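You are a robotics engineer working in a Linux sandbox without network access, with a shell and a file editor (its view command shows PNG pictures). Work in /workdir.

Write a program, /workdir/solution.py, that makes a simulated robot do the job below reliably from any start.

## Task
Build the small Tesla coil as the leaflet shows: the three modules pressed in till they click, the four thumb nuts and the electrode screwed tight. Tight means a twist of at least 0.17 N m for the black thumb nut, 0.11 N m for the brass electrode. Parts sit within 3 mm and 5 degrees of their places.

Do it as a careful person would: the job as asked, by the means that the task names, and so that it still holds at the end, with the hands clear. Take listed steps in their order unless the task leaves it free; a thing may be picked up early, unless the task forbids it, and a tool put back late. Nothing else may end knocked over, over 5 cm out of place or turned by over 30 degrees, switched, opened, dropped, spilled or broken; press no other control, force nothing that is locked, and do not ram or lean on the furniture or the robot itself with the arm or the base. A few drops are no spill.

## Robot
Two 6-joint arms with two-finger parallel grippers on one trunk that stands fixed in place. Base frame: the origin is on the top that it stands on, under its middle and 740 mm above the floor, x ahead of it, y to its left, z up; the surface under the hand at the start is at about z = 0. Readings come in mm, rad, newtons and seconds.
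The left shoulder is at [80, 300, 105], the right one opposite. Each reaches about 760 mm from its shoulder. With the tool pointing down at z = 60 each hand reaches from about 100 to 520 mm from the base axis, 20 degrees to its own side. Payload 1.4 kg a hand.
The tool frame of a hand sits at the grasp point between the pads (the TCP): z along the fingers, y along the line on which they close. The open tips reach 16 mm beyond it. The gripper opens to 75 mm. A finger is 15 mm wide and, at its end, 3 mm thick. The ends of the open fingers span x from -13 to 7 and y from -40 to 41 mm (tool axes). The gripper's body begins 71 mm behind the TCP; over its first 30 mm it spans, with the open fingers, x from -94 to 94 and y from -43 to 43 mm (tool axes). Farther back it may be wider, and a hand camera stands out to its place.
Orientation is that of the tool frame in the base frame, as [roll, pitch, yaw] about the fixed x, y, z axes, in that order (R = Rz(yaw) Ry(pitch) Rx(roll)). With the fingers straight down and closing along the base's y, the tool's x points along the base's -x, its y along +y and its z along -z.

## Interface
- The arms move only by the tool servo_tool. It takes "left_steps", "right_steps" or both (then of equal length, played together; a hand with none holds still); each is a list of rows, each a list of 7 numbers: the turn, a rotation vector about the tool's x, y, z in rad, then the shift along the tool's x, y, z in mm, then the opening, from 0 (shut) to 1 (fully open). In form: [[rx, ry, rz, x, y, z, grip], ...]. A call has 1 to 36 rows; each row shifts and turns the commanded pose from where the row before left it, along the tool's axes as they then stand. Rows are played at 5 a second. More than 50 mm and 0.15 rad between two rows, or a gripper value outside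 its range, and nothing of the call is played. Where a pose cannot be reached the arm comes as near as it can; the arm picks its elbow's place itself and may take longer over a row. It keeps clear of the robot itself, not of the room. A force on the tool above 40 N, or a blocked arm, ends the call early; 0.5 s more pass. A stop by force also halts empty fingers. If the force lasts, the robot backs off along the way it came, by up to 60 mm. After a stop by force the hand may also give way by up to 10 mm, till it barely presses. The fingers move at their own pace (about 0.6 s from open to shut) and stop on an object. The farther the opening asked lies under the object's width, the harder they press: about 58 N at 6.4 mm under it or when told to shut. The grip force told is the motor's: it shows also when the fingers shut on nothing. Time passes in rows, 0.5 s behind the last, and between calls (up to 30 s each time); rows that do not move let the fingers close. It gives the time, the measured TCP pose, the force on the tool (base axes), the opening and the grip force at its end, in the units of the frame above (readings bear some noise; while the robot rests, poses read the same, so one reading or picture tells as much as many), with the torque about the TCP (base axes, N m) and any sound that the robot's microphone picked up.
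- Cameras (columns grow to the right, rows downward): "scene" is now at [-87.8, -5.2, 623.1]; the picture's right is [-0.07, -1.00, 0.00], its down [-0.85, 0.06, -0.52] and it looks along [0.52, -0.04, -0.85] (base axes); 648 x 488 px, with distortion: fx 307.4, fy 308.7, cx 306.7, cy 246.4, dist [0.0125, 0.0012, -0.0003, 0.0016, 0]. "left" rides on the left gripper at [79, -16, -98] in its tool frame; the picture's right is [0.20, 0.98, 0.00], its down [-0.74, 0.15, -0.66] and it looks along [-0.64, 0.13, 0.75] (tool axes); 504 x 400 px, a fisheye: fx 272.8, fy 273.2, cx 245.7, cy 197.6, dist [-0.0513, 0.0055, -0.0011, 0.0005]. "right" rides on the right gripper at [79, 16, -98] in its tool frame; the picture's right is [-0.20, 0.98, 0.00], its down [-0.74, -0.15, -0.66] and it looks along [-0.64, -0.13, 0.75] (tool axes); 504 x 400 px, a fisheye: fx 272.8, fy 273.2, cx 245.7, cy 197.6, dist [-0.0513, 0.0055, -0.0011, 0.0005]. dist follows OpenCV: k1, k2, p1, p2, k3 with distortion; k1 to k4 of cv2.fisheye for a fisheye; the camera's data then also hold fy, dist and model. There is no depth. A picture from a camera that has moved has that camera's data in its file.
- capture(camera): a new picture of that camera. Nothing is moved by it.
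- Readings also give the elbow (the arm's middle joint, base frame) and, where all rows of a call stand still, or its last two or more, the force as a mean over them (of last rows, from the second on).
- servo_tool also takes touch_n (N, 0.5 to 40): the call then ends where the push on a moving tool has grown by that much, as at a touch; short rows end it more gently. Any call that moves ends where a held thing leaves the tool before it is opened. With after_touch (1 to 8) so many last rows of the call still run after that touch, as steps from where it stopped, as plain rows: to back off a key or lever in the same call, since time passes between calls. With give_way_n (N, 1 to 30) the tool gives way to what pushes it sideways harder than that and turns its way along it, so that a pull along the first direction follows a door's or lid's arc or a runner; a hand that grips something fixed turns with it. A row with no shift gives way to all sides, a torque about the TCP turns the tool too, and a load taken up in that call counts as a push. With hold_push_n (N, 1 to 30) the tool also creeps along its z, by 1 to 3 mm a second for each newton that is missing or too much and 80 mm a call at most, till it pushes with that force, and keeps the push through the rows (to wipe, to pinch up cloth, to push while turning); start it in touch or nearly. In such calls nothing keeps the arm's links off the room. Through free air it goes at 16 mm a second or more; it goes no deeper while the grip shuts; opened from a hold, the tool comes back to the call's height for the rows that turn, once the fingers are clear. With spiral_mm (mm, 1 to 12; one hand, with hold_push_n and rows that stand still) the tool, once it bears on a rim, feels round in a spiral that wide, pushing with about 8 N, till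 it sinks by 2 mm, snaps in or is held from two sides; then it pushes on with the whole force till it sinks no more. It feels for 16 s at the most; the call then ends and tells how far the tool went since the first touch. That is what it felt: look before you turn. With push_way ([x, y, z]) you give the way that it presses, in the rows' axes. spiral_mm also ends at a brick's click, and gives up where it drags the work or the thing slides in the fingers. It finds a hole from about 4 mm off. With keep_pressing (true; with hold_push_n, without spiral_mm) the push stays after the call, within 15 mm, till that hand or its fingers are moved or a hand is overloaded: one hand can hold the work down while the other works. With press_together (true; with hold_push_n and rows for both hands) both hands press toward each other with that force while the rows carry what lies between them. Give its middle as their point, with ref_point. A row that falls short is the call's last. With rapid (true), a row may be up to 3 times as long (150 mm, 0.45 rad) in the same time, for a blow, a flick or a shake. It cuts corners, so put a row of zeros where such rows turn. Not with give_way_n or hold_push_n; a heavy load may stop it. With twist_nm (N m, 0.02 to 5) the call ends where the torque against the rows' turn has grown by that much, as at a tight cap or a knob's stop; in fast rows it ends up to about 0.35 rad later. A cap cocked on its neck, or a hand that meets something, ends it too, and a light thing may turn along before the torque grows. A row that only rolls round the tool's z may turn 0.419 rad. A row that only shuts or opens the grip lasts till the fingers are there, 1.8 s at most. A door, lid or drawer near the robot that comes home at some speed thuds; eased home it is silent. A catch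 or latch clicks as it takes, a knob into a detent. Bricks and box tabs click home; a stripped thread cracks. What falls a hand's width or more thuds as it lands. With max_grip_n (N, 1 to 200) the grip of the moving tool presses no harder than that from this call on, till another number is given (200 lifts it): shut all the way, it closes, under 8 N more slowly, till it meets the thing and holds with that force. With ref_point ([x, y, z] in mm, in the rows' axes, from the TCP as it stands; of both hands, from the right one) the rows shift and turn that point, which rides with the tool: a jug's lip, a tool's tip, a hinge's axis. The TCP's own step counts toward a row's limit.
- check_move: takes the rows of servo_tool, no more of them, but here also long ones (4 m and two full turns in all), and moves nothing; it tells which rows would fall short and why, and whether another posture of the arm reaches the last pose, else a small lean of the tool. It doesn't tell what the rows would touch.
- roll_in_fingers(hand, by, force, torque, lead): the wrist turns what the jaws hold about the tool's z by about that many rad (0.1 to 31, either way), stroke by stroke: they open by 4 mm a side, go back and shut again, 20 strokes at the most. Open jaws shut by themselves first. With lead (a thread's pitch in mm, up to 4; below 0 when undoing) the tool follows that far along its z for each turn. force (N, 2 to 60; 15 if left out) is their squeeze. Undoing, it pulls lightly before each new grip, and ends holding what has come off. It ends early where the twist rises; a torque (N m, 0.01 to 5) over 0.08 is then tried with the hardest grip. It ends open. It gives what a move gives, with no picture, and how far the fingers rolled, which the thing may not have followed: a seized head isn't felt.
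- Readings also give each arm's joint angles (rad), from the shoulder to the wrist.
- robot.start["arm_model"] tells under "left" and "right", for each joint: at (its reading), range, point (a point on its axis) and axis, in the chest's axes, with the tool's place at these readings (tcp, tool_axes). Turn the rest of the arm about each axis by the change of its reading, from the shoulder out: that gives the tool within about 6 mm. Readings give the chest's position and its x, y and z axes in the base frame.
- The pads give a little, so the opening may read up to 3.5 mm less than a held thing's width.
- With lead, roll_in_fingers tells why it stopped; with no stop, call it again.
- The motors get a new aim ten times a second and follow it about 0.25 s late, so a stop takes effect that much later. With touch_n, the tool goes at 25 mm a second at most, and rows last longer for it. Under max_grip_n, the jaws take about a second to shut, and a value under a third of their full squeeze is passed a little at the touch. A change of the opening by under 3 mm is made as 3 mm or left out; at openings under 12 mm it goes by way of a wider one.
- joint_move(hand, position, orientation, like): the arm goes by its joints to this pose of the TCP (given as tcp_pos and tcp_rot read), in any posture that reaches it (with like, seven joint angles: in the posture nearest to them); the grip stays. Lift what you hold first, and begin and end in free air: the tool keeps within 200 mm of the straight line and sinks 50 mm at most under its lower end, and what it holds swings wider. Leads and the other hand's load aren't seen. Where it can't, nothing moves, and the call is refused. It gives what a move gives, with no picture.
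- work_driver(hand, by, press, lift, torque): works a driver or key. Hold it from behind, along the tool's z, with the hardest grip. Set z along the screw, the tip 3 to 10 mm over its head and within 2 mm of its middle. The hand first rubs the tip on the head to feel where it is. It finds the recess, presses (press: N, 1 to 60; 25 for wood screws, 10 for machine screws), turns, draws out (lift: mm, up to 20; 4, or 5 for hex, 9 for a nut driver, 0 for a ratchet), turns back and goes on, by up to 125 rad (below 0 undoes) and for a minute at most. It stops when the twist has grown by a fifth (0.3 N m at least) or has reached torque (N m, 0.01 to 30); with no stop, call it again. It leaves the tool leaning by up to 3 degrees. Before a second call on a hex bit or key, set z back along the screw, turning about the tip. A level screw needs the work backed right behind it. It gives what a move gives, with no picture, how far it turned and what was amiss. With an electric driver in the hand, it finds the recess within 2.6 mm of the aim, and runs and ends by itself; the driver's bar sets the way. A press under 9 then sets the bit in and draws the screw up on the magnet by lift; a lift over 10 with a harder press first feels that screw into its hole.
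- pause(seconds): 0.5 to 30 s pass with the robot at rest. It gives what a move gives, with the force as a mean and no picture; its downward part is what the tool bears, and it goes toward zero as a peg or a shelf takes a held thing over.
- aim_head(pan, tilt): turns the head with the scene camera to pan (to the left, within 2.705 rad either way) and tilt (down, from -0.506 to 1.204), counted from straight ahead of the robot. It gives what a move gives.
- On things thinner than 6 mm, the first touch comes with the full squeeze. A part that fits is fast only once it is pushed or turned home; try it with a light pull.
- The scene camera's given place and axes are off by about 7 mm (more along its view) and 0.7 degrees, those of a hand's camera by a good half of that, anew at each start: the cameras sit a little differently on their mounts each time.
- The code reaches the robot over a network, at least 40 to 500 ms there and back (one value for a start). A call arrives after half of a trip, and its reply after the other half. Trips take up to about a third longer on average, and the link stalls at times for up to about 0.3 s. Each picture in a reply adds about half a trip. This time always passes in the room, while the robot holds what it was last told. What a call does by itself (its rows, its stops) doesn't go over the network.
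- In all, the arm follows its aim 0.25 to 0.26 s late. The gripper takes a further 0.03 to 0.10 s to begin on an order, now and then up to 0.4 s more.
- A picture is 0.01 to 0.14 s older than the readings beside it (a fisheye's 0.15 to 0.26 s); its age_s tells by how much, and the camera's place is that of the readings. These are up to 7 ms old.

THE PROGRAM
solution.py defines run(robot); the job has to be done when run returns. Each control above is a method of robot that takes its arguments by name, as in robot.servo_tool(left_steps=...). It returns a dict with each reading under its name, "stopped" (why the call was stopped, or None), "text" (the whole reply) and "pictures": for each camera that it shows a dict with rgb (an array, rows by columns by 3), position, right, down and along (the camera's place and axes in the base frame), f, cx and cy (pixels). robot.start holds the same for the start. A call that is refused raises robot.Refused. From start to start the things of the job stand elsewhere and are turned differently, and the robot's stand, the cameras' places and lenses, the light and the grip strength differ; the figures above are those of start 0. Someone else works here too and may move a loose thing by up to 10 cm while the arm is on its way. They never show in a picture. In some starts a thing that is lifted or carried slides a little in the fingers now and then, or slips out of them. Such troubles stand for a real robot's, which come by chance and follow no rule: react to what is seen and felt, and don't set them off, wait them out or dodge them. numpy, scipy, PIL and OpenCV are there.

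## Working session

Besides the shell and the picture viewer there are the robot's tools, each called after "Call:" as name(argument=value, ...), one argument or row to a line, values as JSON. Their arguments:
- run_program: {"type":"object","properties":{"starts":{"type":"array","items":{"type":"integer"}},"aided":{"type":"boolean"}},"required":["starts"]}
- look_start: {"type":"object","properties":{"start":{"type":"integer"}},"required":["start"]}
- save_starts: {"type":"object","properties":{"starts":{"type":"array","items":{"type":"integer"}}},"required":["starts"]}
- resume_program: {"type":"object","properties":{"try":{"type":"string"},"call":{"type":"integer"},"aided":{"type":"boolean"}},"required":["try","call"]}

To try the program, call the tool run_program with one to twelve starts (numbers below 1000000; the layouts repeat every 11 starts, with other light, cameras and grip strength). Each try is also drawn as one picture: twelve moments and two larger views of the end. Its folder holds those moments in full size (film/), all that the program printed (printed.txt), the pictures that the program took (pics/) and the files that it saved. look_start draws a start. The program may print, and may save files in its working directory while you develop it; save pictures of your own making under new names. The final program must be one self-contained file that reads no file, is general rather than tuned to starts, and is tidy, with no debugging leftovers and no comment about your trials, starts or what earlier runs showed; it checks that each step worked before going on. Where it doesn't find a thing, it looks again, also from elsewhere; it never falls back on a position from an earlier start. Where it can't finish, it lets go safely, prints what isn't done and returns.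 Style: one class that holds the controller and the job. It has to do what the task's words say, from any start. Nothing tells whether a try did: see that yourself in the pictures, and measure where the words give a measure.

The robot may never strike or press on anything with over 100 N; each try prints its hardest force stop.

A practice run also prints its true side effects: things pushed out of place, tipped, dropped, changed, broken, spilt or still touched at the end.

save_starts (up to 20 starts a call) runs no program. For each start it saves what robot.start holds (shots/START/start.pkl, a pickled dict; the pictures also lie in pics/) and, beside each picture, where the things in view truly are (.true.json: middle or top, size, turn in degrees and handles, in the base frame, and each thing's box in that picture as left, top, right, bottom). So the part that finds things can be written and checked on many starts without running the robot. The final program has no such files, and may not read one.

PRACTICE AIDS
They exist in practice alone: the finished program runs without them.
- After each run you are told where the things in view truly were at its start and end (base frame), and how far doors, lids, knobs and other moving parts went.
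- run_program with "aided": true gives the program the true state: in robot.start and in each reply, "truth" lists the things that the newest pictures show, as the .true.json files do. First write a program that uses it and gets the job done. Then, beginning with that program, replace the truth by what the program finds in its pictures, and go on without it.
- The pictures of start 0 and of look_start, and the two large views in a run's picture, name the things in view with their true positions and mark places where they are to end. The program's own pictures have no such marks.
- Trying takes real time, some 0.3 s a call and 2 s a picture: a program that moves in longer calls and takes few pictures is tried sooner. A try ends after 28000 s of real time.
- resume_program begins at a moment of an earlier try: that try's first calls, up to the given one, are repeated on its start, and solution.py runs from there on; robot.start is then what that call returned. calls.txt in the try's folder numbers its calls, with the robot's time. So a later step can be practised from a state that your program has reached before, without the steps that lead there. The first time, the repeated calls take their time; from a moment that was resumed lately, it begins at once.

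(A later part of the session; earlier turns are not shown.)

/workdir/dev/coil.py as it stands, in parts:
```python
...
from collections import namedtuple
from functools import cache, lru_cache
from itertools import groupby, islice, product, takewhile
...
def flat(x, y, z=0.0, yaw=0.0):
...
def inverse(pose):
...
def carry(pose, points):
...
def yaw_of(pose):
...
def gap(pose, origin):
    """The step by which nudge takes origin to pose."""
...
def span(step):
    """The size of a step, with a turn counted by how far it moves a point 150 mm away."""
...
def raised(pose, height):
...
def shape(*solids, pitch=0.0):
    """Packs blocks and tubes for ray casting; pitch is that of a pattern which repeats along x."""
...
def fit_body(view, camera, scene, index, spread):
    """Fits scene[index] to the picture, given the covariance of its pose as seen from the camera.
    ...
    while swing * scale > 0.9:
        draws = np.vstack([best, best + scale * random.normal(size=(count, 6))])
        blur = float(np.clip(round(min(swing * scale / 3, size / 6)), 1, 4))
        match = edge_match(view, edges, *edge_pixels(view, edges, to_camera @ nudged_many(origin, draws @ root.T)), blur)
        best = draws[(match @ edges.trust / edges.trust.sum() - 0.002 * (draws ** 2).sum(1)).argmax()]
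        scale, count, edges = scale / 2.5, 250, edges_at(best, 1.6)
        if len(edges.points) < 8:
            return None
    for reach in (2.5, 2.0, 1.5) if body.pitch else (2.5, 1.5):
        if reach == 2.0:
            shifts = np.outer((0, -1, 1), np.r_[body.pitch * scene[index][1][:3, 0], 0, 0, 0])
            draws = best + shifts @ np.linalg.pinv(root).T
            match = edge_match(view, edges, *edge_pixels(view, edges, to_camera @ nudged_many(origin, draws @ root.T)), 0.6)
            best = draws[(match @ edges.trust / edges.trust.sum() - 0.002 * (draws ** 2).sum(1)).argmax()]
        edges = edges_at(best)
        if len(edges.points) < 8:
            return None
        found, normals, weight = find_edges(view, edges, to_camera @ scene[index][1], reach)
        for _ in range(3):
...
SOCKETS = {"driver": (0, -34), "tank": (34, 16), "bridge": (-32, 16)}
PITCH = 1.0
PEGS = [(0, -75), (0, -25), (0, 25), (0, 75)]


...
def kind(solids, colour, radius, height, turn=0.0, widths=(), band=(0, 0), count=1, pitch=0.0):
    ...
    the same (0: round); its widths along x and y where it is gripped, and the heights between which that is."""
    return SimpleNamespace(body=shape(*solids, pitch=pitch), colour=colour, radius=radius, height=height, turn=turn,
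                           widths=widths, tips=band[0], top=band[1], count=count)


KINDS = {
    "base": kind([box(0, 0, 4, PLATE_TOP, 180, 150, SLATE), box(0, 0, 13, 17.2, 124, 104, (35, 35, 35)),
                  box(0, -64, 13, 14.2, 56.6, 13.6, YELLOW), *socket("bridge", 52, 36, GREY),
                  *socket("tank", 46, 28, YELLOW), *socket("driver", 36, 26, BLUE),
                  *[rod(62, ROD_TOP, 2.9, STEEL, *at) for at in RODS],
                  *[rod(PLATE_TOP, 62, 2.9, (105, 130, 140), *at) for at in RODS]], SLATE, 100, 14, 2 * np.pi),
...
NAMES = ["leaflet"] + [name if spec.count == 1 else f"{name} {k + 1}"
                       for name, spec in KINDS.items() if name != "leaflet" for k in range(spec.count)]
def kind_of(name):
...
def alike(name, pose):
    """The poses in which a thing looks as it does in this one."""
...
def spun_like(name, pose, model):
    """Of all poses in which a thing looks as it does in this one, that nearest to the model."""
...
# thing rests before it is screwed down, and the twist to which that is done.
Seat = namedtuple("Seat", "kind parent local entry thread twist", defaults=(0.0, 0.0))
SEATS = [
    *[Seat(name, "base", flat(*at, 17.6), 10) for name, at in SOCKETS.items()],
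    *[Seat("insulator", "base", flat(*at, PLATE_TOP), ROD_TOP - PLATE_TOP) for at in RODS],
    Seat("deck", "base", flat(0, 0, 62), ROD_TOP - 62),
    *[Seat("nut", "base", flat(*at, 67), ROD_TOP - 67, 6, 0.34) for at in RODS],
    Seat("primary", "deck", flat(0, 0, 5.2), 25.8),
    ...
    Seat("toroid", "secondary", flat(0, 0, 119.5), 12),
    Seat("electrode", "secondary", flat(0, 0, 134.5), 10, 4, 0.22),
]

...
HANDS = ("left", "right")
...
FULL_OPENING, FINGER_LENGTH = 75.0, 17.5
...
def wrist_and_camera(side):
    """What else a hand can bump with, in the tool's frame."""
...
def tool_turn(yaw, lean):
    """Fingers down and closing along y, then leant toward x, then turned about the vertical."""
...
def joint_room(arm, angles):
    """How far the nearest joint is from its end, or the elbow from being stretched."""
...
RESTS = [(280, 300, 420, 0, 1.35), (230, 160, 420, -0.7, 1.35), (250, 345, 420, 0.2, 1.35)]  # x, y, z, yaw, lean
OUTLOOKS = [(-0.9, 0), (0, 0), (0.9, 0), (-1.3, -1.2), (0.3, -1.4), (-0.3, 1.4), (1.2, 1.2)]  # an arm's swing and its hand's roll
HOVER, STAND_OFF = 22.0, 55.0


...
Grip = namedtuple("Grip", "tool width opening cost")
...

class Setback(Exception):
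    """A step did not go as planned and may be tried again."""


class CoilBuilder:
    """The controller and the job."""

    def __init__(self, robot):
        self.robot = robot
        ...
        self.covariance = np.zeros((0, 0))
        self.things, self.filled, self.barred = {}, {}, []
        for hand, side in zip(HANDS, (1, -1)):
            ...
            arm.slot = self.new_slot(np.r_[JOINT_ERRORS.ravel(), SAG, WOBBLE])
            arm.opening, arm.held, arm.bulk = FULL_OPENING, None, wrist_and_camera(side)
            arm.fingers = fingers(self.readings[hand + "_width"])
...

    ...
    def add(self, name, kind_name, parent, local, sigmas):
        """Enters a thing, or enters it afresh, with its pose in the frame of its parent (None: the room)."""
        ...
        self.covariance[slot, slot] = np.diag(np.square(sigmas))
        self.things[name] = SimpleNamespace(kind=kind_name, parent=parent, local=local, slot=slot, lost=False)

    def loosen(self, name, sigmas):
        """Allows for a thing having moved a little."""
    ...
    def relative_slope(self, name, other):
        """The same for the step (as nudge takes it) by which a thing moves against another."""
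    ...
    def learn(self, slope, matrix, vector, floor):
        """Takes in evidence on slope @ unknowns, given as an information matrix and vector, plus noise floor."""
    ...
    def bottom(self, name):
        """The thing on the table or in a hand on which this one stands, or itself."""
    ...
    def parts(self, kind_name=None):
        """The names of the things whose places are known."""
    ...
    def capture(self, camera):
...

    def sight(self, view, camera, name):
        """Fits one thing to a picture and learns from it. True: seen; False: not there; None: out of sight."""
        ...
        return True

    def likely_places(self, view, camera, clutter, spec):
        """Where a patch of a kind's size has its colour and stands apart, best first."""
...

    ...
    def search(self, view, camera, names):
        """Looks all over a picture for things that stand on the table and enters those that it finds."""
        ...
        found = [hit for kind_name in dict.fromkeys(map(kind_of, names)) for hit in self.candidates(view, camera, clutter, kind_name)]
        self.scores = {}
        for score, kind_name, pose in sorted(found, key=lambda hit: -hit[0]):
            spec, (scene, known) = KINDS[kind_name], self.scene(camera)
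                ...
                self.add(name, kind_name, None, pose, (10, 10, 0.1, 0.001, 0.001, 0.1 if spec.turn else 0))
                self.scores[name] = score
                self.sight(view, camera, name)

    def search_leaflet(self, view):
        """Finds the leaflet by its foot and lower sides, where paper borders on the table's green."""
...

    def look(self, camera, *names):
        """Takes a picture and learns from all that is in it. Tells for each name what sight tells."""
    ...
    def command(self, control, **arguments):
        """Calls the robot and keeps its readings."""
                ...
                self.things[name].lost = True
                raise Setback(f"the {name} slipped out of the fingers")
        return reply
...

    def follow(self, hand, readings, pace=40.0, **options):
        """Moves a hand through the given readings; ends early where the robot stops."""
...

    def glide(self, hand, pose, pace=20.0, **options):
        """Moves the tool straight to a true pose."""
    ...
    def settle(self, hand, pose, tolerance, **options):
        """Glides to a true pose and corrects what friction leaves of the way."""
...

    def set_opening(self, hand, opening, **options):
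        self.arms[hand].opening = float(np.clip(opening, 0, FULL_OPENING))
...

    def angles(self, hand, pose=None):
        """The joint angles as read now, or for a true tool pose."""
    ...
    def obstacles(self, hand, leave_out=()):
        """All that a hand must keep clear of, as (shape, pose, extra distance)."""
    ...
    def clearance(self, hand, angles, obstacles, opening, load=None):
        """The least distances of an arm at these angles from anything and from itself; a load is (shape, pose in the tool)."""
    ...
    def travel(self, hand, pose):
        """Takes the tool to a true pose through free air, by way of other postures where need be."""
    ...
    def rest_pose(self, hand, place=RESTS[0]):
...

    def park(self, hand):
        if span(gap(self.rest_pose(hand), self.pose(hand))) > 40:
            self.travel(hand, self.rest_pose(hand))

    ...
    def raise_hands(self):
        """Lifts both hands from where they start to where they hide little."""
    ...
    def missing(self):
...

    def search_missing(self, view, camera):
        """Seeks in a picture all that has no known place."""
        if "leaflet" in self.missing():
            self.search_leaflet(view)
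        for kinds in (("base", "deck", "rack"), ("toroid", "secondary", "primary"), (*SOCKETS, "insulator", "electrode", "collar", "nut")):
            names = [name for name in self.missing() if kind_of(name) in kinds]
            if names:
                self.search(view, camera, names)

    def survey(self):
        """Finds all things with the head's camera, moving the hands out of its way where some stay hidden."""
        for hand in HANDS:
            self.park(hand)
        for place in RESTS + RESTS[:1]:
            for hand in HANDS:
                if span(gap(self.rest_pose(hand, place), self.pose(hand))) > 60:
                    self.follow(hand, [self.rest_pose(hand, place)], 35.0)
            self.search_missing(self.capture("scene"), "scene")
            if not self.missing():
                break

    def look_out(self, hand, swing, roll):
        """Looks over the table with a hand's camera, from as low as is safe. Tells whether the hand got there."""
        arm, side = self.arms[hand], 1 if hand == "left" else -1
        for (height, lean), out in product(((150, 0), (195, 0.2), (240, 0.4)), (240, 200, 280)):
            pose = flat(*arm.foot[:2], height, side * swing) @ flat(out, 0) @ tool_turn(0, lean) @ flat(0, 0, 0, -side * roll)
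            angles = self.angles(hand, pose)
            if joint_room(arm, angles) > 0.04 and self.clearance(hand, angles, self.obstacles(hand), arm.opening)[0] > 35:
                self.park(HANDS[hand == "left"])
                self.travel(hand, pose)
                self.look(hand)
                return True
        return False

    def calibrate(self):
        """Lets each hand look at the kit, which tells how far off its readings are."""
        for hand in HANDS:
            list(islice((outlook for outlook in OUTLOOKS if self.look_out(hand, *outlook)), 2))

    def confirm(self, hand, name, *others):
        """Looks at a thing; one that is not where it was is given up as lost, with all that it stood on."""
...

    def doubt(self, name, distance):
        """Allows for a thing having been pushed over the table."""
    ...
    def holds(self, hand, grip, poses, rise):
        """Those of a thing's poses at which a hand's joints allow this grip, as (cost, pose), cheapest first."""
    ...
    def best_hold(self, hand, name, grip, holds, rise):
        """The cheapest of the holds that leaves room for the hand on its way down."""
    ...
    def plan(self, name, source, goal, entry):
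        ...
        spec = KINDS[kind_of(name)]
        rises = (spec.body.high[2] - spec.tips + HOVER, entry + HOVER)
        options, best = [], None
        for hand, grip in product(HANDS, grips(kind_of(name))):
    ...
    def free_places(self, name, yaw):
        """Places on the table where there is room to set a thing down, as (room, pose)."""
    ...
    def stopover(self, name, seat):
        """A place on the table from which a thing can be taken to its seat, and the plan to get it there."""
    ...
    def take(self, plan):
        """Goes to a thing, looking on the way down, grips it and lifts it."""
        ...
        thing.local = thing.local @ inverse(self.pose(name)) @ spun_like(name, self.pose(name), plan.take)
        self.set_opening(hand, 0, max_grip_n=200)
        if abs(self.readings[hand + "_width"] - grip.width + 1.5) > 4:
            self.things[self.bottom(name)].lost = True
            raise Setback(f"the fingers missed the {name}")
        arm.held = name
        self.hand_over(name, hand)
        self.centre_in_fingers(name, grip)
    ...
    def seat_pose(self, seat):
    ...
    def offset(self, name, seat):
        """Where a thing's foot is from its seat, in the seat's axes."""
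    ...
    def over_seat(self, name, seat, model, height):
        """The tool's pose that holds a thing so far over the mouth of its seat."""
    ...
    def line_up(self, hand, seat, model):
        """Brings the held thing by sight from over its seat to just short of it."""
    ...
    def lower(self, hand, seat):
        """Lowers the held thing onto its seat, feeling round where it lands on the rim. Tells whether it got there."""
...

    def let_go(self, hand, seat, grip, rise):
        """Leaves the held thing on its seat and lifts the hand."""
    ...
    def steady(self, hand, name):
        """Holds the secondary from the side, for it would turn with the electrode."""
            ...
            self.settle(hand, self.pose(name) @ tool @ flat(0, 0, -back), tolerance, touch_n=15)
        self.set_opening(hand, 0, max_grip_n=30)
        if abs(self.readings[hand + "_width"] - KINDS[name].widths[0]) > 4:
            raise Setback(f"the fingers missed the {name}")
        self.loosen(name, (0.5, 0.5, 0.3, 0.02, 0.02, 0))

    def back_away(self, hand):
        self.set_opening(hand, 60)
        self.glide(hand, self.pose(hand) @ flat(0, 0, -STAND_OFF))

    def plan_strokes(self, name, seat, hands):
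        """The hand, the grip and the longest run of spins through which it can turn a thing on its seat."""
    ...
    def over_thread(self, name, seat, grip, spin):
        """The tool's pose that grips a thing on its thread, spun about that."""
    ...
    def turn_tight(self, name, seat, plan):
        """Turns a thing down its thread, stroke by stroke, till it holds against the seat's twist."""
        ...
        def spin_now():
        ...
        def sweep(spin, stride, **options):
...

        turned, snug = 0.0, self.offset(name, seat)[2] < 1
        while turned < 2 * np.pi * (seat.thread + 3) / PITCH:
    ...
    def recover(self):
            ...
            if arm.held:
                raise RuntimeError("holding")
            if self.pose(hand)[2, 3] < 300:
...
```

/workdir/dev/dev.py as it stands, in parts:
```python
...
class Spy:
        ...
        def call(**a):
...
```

```bash
cd /workdir
cp -r dev/src dev/src_old1; python3 - <<'E'
import re
def sub(path,old,new):
    s=open(path).read(); assert s.count(old)==1,(path,old[:60],s.count(old)); open(path,'w').write(s.replace(old,new))
def between(path,a,b,new):
    s=open(path).read(); i=s.index(a); j=s.index(b,i) if b else len(s); open(path,'w').write(s[:i]+new+s[j:])
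A,B,C,D,E,F=[f'dev/src/{n}.py' for n in 'a_vis b_parts c_filter d_motion e_job f_screw'.split()]
sub(A,"from functools import","from contextlib import suppress\nfrom functools import")
sub(A,'''    for reach in (2.5, 2.0, 1.5) if body.pitch else (2.5, 1.5):
        if reach == 2.0:
''','''    for reach, hop in ((2.5, False), (2.0, True), (1.5, False)) if body.pitch else ((2.5, False), (1.5, False)):
        if hop:  # a pattern that repeats also fits one pitch aside
''')
# ---- filter
between(C,"class Setback","class CoilBuilder","")
sub(C,'''    """The controller and the job."""''','''    """The controller and the job. A step that does not go as planned raises RuntimeError and is tried afresh."""''')
sub(C,"self.things, self.filled, self.barred = {}, {}, []","self.things, self.barred = {}, []")
sub(C,"arm.opening, arm.held, arm.bulk = FULL_OPENING, None, wrist_and_camera(side)","arm.opening, arm.held, arm.bulk, arm.outlooks = FULL_OPENING, None, wrist_and_camera(side), 0")
sub(C,"SimpleNamespace(kind=kind_name, parent=parent, local=local, slot=slot, lost=False)","SimpleNamespace(kind=kind_name, parent=parent, local=local, slot=slot, lost=False, step=None, done=False)")
between(C,"    def sight(self","    def likely_places",'''    def fit(self, view, camera, name, jump=(0,) * 6):
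        """Fits one thing to a picture, allowing for a jump of these sigmas; None if it is out of sight."""
        scene, names = self.scene(camera)
        eye, slope = self.pose(camera + " camera"), self.relative_slope(name, camera + " camera")
        body, pose = scene[names.index(name)]
        pixel = np.linalg.norm(carry(pose, body.middle) - eye[:3, 3]) / view.focal[0]
        floor, moved = pixel * np.r_[0.2, 0.2, 0.2, np.full(3, 0.15 / body.reach)], slope[:, self.things[name].slot] * jump
        fit = fit_body(view, eye, scene, names.index(name), slope @ self.covariance @ slope.T + moved @ moved.T + np.diag(floor ** 2))
        if fit is None or fit.count < 14:
            return None
        fit.slope, fit.floor, fit.good = slope, floor, bool(fit.match > 0.25 and fit.strain < 6)
        return fit

    def sight(self, view, camera, name, wary=False):
        """Learns a thing's pose from a picture; if wary, also where it has slid in the fingers or been pushed aside.

        True: seen; False: not there; None: out of sight.
        """
        fit, parent = self.fit(view, camera, name), self.things[name].parent
        if wary and fit and fit.match < 0.65 and parent not in NAMES:
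            jump = (4, 0.3, 4, 0.01, 0.12, 0.01) if parent else (14, 14, 0, 0, 0, 0.2 * bool(KINDS[kind_of(name)].turn))
            wide = self.fit(view, camera, name, jump)
            if wide and wide.good and wide.match * min(wide.count / fit.count, 1) > max(fit.match + 0.15, 0.35):
                self.loosen(name, jump)
                fit = wide
        if fit and fit.good:
            self.learn(fit.slope, fit.matrix, fit.vector, fit.floor)
        return fit and fit.good

''')
sub(C,"        self.scores = {}\n","")
sub(C,"                self.scores[name] = score\n","")
between(C,"    def look(self",None,'''    def study(self, view, camera, *names):
        """Learns from the named things in a picture and from some that are near. Tells for each what sight tells."""
        eye = self.pose(camera + " camera")[:3, 3]
        marks = [name for name in self.parts() if name not in (*names, "leaflet", "bridge") and self.things[name].parent not in HANDS]
        marks.sort(key=lambda name: np.linalg.norm(self.pose(name)[:3, 3] - eye) / np.sqrt(self.body(name).reach))
        if not self.arms[camera].held:
            self.sight(view, camera, camera + " fingers")
        return {name: self.sight(view, camera, name, name in names) for name in (*names, *marks[:6])}

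    def look(self, hand, *names):
        return self.study(self.capture(hand), hand, *names)
''')
# ---- motion
between(D,"    def follow(self","    def glide",'''    def follow(self, hand, readings, pace=40.0, opening=None, **options):
        """Sets a hand's opening, if one is given, and moves it through the readings; ends early where the robot stops."""
        rows = []
        if opening is not None:
            self.arms[hand].opening = float(np.clip(opening, 0, FULL_OPENING))
            rows = [[0.0] * 6 + [self.arms[hand].opening / FULL_OPENING]]
        rows += self.rows(hand, readings, pace)
        for first in range(0, len(rows), 36):
            reply = self.command("servo_tool", **{hand + "_steps": rows[first:first + 36]}, **options)
            if reply["stopped"]:
                break
        return reply

''')
between(D,"    def set_opening","    def angles",'''    def check_grip(self, hand, name, width):
        if abs(self.readings[hand + "_width"] - width + 1.5) > 4:
            raise RuntimeError(f"the fingers missed the {name}")

''')
# ---- job
between(E,"    def search_missing","    def doubt",'''    def search_missing(self, view, camera):
        """Seeks in a picture all that has no known place: first where it stood on something, then on the table."""
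        if "leaflet" in self.missing() and camera == "scene":
            self.search_leaflet(view)
        for name in self.missing():
            if self.things[name].parent in self.parts():
                self.things[name].lost = False
                self.things[name].lost = not self.sight(view, camera, name)
        for kinds in (("base", "deck", "rack"), ("toroid", "secondary", "primary"), (*SOCKETS, "insulator", "electrode", "collar", "nut")):
            names = [name for name in self.missing() if kind_of(name) in kinds]
            if names:
                self.search(view, camera, names)

    def survey(self):
        """Finds what is missing: with the head's camera, the hands moved out of its way, then with the hands' own.

        A hand's first looks at the kit also tell how far off its readings are.
        """
        for place in RESTS:
            if self.missing():
                for hand in HANDS:
                    self.park(hand, place)
                self.search_missing(self.capture("scene"), "scene")
        for (hand, arm), outlook in product(self.arms.items(), OUTLOOKS):
            if not arm.held and (arm.outlooks < 2 or set(self.missing()) - {"leaflet"}):
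                self.attempt(self.look_out, hand, *outlook)

    def look_out(self, hand, swing, roll):
        """Looks over the table with a hand's camera, from as low as is safe."""
        arm, side = self.arms[hand], 1 if hand == "left" else -1
        self.park(HANDS[hand == "left"])
        for (height, lean), out in product(((150, 0), (195, 0.2), (240, 0.4))[2 * ("secondary" in self.missing()):], (240, 200, 280)):
            pose = flat(*arm.foot[:2], height, side * swing) @ flat(out, 0) @ tool_turn(0, lean) @ flat(0, 0, 0, -side * roll)
            angles = self.angles(hand, pose)
            if joint_room(arm, angles) > 0.04 and self.clearance(hand, angles, self.obstacles(hand), arm.opening)[0] > 35:
                self.travel(hand, pose)
                view, arm.outlooks = self.capture(hand), arm.outlooks + 1
                self.study(view, hand)
                return self.search_missing(view, hand)

    def check_table(self):
        """Looks whether the things on the table still stand where they stood, and enters anew those that are elsewhere."""
        view = self.capture("scene")
        for name in self.parts():
            thing = self.things[name]
            fit = thing.parent is None and name != "leaflet" and self.fit(view, "scene", name)
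            if fit and not fit.good:
                thing.lost = True
                self.search(view, "scene", [name])
                thing.lost = False

    def confirm(self, hand, name, *others):
        """Looks at a thing. If it is not where it was, it counts as lost; so does what it stood on, unless that is seen."""
        seen = self.look(hand, name, *others)
        if seen[name] is False:
            self.things[name if seen.get(self.bottom(name)) else self.bottom(name)].lost = True
            raise RuntimeError(f"the {name} is not where it was")

''')
sub(E,'''        self.set_opening(hand, 0, max_grip_n=200)
        if abs(self.readings[hand + "_width"] - grip.width + 1.5) > 4:
            self.things[self.bottom(name)].lost = True
            raise Setback(f"the fingers missed the {name}")
        arm.held = name
''','''        thing.lost = True
        self.follow(hand, [], opening=0, max_grip_n=200)
        self.check_grip(hand, name, grip.width)
        arm.held, thing.lost = name, False
''')
between(E,"    def let_go",None,'''    def let_go(self, hand, seat):
        """Leaves the held thing on its seat, lifts the hand and looks whether the thing stays."""
        name, self.arms[hand].held = self.arms[hand].held, None
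        spec = KINDS[seat.kind]
        if seat.parent:
            local = spun_like(name, seat.local, inverse(self.pose(seat.parent)) @ self.pose(name)) @ flat(0, 0, seat.thread)
            self.add(name, seat.kind, seat.parent, local, (0.3, 0.3, 1.5, 0.004, 0.004, 0.004))
            self.things[name].step, self.things[name].done = seat.step, not seat.twist
        else:
            pose = self.pose(name)
            self.add(name, seat.kind, None, flat(*pose[:2, 3], 0, yaw_of(pose)), (2, 2, 0.1, 0.001, 0.001, 0.03))
        self.glide(hand, raised(self.pose(hand), spec.rise), opening=self.readings[hand + "_width"] + 15)
        self.confirm(hand, name)

    def place(self, hand, seat, model):
        """Carries the held thing to a seat or a place on the table, where it is to stand like the model."""
        name = self.arms[hand].held
        self.travel(hand, self.over_seat(name, seat, model, HOVER))
        for _ in range(3):
            self.line_up(hand, seat, model)
            if self.lower(hand, seat):
                return self.let_go(hand, seat)
            self.glide(hand, self.over_seat(name, seat, model, 15))
        raise RuntimeError(f"the {name} does not go in")

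    def put_down(self, hand):
        """Sets what a hand holds on a free place of the table."""
        name, foot = self.arms[hand].held, self.arms[hand].foot
        grip = Grip(inverse(self.things[name].local), self.readings[hand + "_width"], 0, 0)
        places = self.free_places(name, yaw_of(self.pose(name)))
        for _, pose in sorted(places, key=lambda place: abs(np.linalg.norm(place[1][:2, 3] - foot[:2]) - 270) + 4000 / place[0]):
            cost, model = self.best_hold(hand, name, grip, self.holds(hand, grip, alike(name, pose), HOVER), HOVER)
            if cost < 4:
                return self.place(hand, Seat(kind_of(name), None, pose, 0), model)
        raise RuntimeError(f"there is no place to set the {name} down")

    def on_seat(self, seat):
        """The thing that has been put on a seat, or None."""
        return next((name for name in self.parts(seat.kind) if self.things[name].step == seat.step), None)

    def fill(self, seat):
        """Puts a thing on a seat, by way of the table where no one hand can do it."""
        for _ in range(3):
            self.check_table()
            loose = [name for name in self.parts(seat.kind) if self.things[name].step is None]
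            if not loose or seat.parent not in self.parts():
                raise RuntimeError(f"the {seat.parent if loose else seat.kind} is not to be seen")
            loose.sort(key=lambda name: np.linalg.norm(self.offset(name, seat)))
            plan = next(filter(None, (self.plan(name, self.pose(name), self.seat_pose(seat), seat.entry) for name in loose)), None)
            goal, plan = (seat, plan) if plan else self.stopover(loose[0], seat)
            if not plan:
                break
            self.take(plan)
            self.place(plan.hand, goal, plan.put)
            if goal is seat:
                return
        raise RuntimeError(f"no hand can take a {seat.kind} to its place")
''')
sub(E,"        rises = (spec.body.high[2] - spec.tips + HOVER, entry + HOVER)\n","        rises = (spec.rise, entry + HOVER)\n")
sub(B,'''    return SimpleNamespace(body=shape(*solids, pitch=pitch), colour=colour, radius=radius, height=height, turn=turn,
                           widths=widths, tips=band[0], top=band[1], count=count)''','''    body = shape(*solids, pitch=pitch)
    return SimpleNamespace(body=body, colour=colour, radius=radius, height=height, turn=turn, widths=widths,
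                           tips=band[0], top=band[1], rise=body.high[2] - band[0] + HOVER, count=count)''')
sub(B,"HOVER, STAND_OFF = 22.0, 55.0\n","")
sub(B,"PITCH = 1.0\n","PITCH = 1.0\nHOVER, STAND_OFF = 22.0, 55.0  # how far a hand stays over a thing, or beside it, before it closes in\n")
sub(B,'"kind parent local entry thread twist", defaults=(0.0, 0.0))','"kind parent local entry thread twist step", defaults=(0.0, 0.0, None))')
sub(B,"SEATS = [\n","SEATS = [seat._replace(step=step) for step, seat in enumerate([\n")
sub(B,"10, 4, 0.22),\n]","10, 4, 0.22),\n])]")
sub(D,'''    def park(self, hand):
        if span(gap(self.rest_pose(hand), self.pose(hand))) > 40:
            self.travel(hand, self.rest_pose(hand))''','''    def park(self, hand, place=RESTS[0]):
        if span(gap(self.rest_pose(hand, place), self.pose(hand))) > 45:
            self.travel(hand, self.rest_pose(hand, place))''')
# ---- screw
sub(F,'''        self.set_opening(hand, 0, max_grip_n=30)
        if abs(self.readings[hand + "_width"] - KINDS[name].widths[0]) > 4:
            raise Setback(f"the fingers missed the {name}")
''','''        self.follow(hand, [], opening=0, max_grip_n=30)
        self.check_grip(hand, name, KINDS[name].widths[0])
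''')
sub(F,'''        self.set_opening(hand, 60)
        self.glide(hand, self.pose(hand) @ flat(0, 0, -STAND_OFF))''','''        self.glide(hand, self.pose(hand) @ flat(0, 0, -STAND_OFF), opening=60)''')
between(F,"        turned, snug = 0.0",None,'''        snug = False
        for stroke in range(int(2 * np.pi * (seat.thread + 2) / PITCH / (first - last)) + 6):
            sweep(first, 0.4, opening=grip.width + 14)
            if stroke % 3 == 0 or snug:
                self.loosen(name, (0.1, 0.1, 0.4, 0, 0, 0))
                self.look(hand, name)
                self.settle(hand, self.over_thread(name, seat, grip, first), 1.8)
            if snug:
                reply = sweep(max(first - 0.7, last), 0.025, opening=0, max_grip_n=200, twist_nm=seat.twist)
            else:
                reply = sweep(last, 0.3, opening=0, max_grip_n=35, twist_nm=0.15 + 0.15 * seat.twist)
            self.check_grip(hand, name, grip.width)
            thing.local[2, 3] = max(thing.local[2, 3] - (first - spin_now()) * PITCH / (2 * np.pi), seat.local[2, 3])
            stiff, twist = "torque" in (reply["stopped"] or ""), reply[hand + "_moment"][2]
            thing.done = snug and (stiff or twist > seat.twist + 0.05) and self.offset(name, seat)[2] < seat.thread / 2 + 0.7
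            if thing.done:
                break
            snug = stiff or twist > 0.14
        sweep(plan.entry, 0.4, opening=grip.width + 14)
        self.glide(hand, self.pose(hand) @ plan.back)
        if not thing.done:
            raise RuntimeError(f"the {name} does not get tight")

    def screw(self, seat):
        """Screws the thing on a seat tight."""
        name = self.on_seat(seat)
        plan = self.plan_strokes(name, seat, HANDS)
        hand, other, loose_parent = plan.hand, HANDS[plan.hand == "left"], seat.parent == "secondary"
        self.park(other)
        self.arms[hand].opening = plan.grip.width + 14
        if loose_parent:
            self.travel(hand, self.over_thread(name, seat, plan.grip, plan.entry) @ plan.back)
            self.steady(other, seat.parent)
            plan = self.plan_strokes(name, seat, [hand])
        self.travel(hand, self.over_thread(name, seat, plan.grip, plan.entry) @ plan.back)
        self.confirm(hand, name)
        self.settle(hand, self.over_thread(name, seat, plan.grip, plan.entry), 1.8, touch_n=15)
        self.turn_tight(name, seat, plan)
        if loose_parent:
            self.back_away(other)

    # ------------------------------------------------------------ the job

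    def free_hands(self):
        """Opens the fingers, unless they carry something, and draws the hands back a little."""
        for hand, arm in self.arms.items():
            pose = self.pose(hand)
            if pose[2, 3] < 300 and pose[2, 2] > -0.25 and not arm.held:
                self.back_away(hand)
            elif pose[2, 3] < 300:
                opening = None if arm.held else max(arm.opening, self.readings[hand + "_width"] + 14 * (arm.opening == 0))
                self.glide(hand, raised(pose, 25), opening=opening)

    def attempt(self, action, *arguments):
        """Runs an action, and frees the hands if it meets a setback. Tells whether it went well."""
        try:
            action(*arguments)
            return True
        except (RuntimeError, self.robot.Refused) as setback:
            self.report(f"Setback: {setback}.")
        with suppress(RuntimeError, self.robot.Refused):
            self.free_hands()
        return False

    def report(self, text):
        print(text)

    def to_do(self):
        """The seats that are not done, in the leaflet's order."""
        return [seat for seat in SEATS if not (self.on_seat(seat) and self.things[self.on_seat(seat)].done)]

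    def empty_hands(self):
        for hand, arm in self.arms.items():
            if arm.held:
                self.put_down(hand)

    def advance(self):
        """Goes on with the job from wherever it stands."""
        self.survey()
        self.empty_hands()
        while seats := self.to_do():
            (self.screw if self.on_seat(seats[0]) else self.fill)(seats[0])

    def withdraw(self):
        self.empty_hands()
        for hand in HANDS:
            self.park(hand)

    def build(self):
        self.raise_hands()
        left = []  # how many seats were not done at each setback
        while not self.attempt(self.advance):
            left.append(len(self.to_do()))
            if len(left) - left.index(min(left)) > 6:
                break
        any(self.attempt(self.withdraw) for _ in range(3))
        undone = [f"{seat.kind} not {'tight' if self.on_seat(seat) else 'in place'}" for seat in self.to_do()]
        self.report("Not done: " + ", ".join(undone) + "." if undone else "The coil is built.")


def run(robot):
    CoilBuilder(robot).build()
''')
for p in (D,E,F):
    s=open(p).read().replace("raise Setback","raise RuntimeError"); open(p,'w').write(s)
E
cat dev/build.py dev/tdet.py dev/layouts.py dev/lg.sh; python3 dev/build.py; python3 -m pyflakes dev/coil.py 2>&1 | head; grep -n "set_opening\|Setback\|filled" dev/coil.py
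```

```text
import glob
open('/workdir/dev/coil.py','w').write(''.join(open(f).read() for f in sorted(glob.glob('/workdir/dev/src/*.py'))))
import sys; sys.path.insert(0,'/workdir/dev')
from coil import *
import pickle,time,json
from mont import mont
NM={'coil base':'base','white insulator':'insulator','brown deck plate':'deck','red primary coil':'primary','slim secondary coil':'secondary','brass collar':'collar','small toroid':'toroid','finned bridge module':'bridge','yellow tank capacitor':'tank','blue driver module':'driver','black thumb nut':'nut','brass electrode':'electrode','insulator rack':'rack','coil leaflet':'leaflet'}
def overlay(b,view,cam,s=2,names=None):
    im=cv2.resize(np.clip(view.rgb,0,255).astype(np.uint8)[...,::-1],None,fx=s,fy=s,interpolation=cv2.INTER_CUBIC)
    sc,nn=b.scene(cam);eye=b.pose(cam+' camera')
    for i,n in enumerate(nn):
        if names and n not in names: continue
        e=visible_edges(view,eye,sc,i,1.3)
        if len(e.points):
            for p in edge_pixels(view,e,inverse(eye)@sc[i][1])[0]: cv2.circle(im,tuple(np.int32(((p+.5)*s-.5)*16)),10,(255,0,255),-1,cv2.LINE_AA,4)
    return im
if __name__=='__main__':
  ims=[]
  class B(CoilBuilder):
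    def search(b,*a): super().search(*a);b.all.update(b.scores)
  for s in eval(sys.argv[1]):
    D=pickle.load(open(f'runs/004_start{s}/log.pkl','rb'));L=D['shots']
    b=B(SimpleNamespace(start=D['start']));q=L[int(sys.argv[2])];b.readings.update(q['r']);b.all={}
    T={(NM[t['name']],*t['centre'][:2]):t['yaw'] for x in L for t in x['r']['truth']}
    v=make_view(q['pic']);o=[];t0=time.time();b.search_missing(v,'scene')
    for n in NAMES[1:]:
        k=kind_of(n)
        if k=='insulator' and n[-1]!='1': continue
        if n in b.things:
            p=b.pose(n);c=[(np.hypot(x-p[0,3],y-p[1,3]),np.degrees(wrap(np.radians(yw)-yaw_of(p)))) for (kk,x,y),yw in T.items() if kk==k]
            d=min(c) if c else (-1,0)
            o.append(f'{k[:3]} {100*b.all.get(n,0):.0f}'+(f'/{d[0]:.0f}' if d[0]>16 else '')+(f'/{d[1]:.0f}d' if KINDS[k].turn and abs(d[1])>3 else ''))
        else: o.append(f'{k[:3]} NO')
    print(s,round(time.time()-t0),' '.join(o))
    ims.append(overlay(b,v,'scene')[160:720,100:1100])
  mont(ims[:4],2,'v/a.png')
"""Builders with the true layouts entered."""
from dev import *
def layout(s):
    D=pickle.load(open(f'/workdir/runs/004_start{s}/log.pkl','rb'));L=D['shots']
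    b=CoilBuilder(SimpleNamespace(start=D['start']))
    T={(NM[t['name']],*t['centre'][:2]):t['yaw'] for x in L for t in x['r']['truth']};cnt={}
    for (k,x,y),yaw in T.items():
        if k=='insulator': continue
        cnt[k]=cnt.get(k,0)+1;n=k if KINDS[k].count==1 else f'{k} {cnt[k]}'
        if n in NAMES: b.add(n,k,None,flat(x,y,0,np.radians(yaw)),np.zeros(6))
    for h in HANDS: put(b,h,b.rest_pose(h))
    return b
def put(b,h,p): b.readings[h+'_tcp_pos']=p[:3,3];b.readings[h+'_tcp_rot']=Rotation.from_matrix(p[:3,:3]).as_euler('xyz')
#!/bin/bash
# lg.sh RUN [pattern]: digest of a log
grep -E "${2:-PLAN|STROKES|LOWER|=====|Setback|Error}" /workdir/runs/$1*/log.txt -h | cut -c1-${3:-330}
python3.13: No module named pyflakes
1609:            self.report(f"Setback: {setback}.")
```

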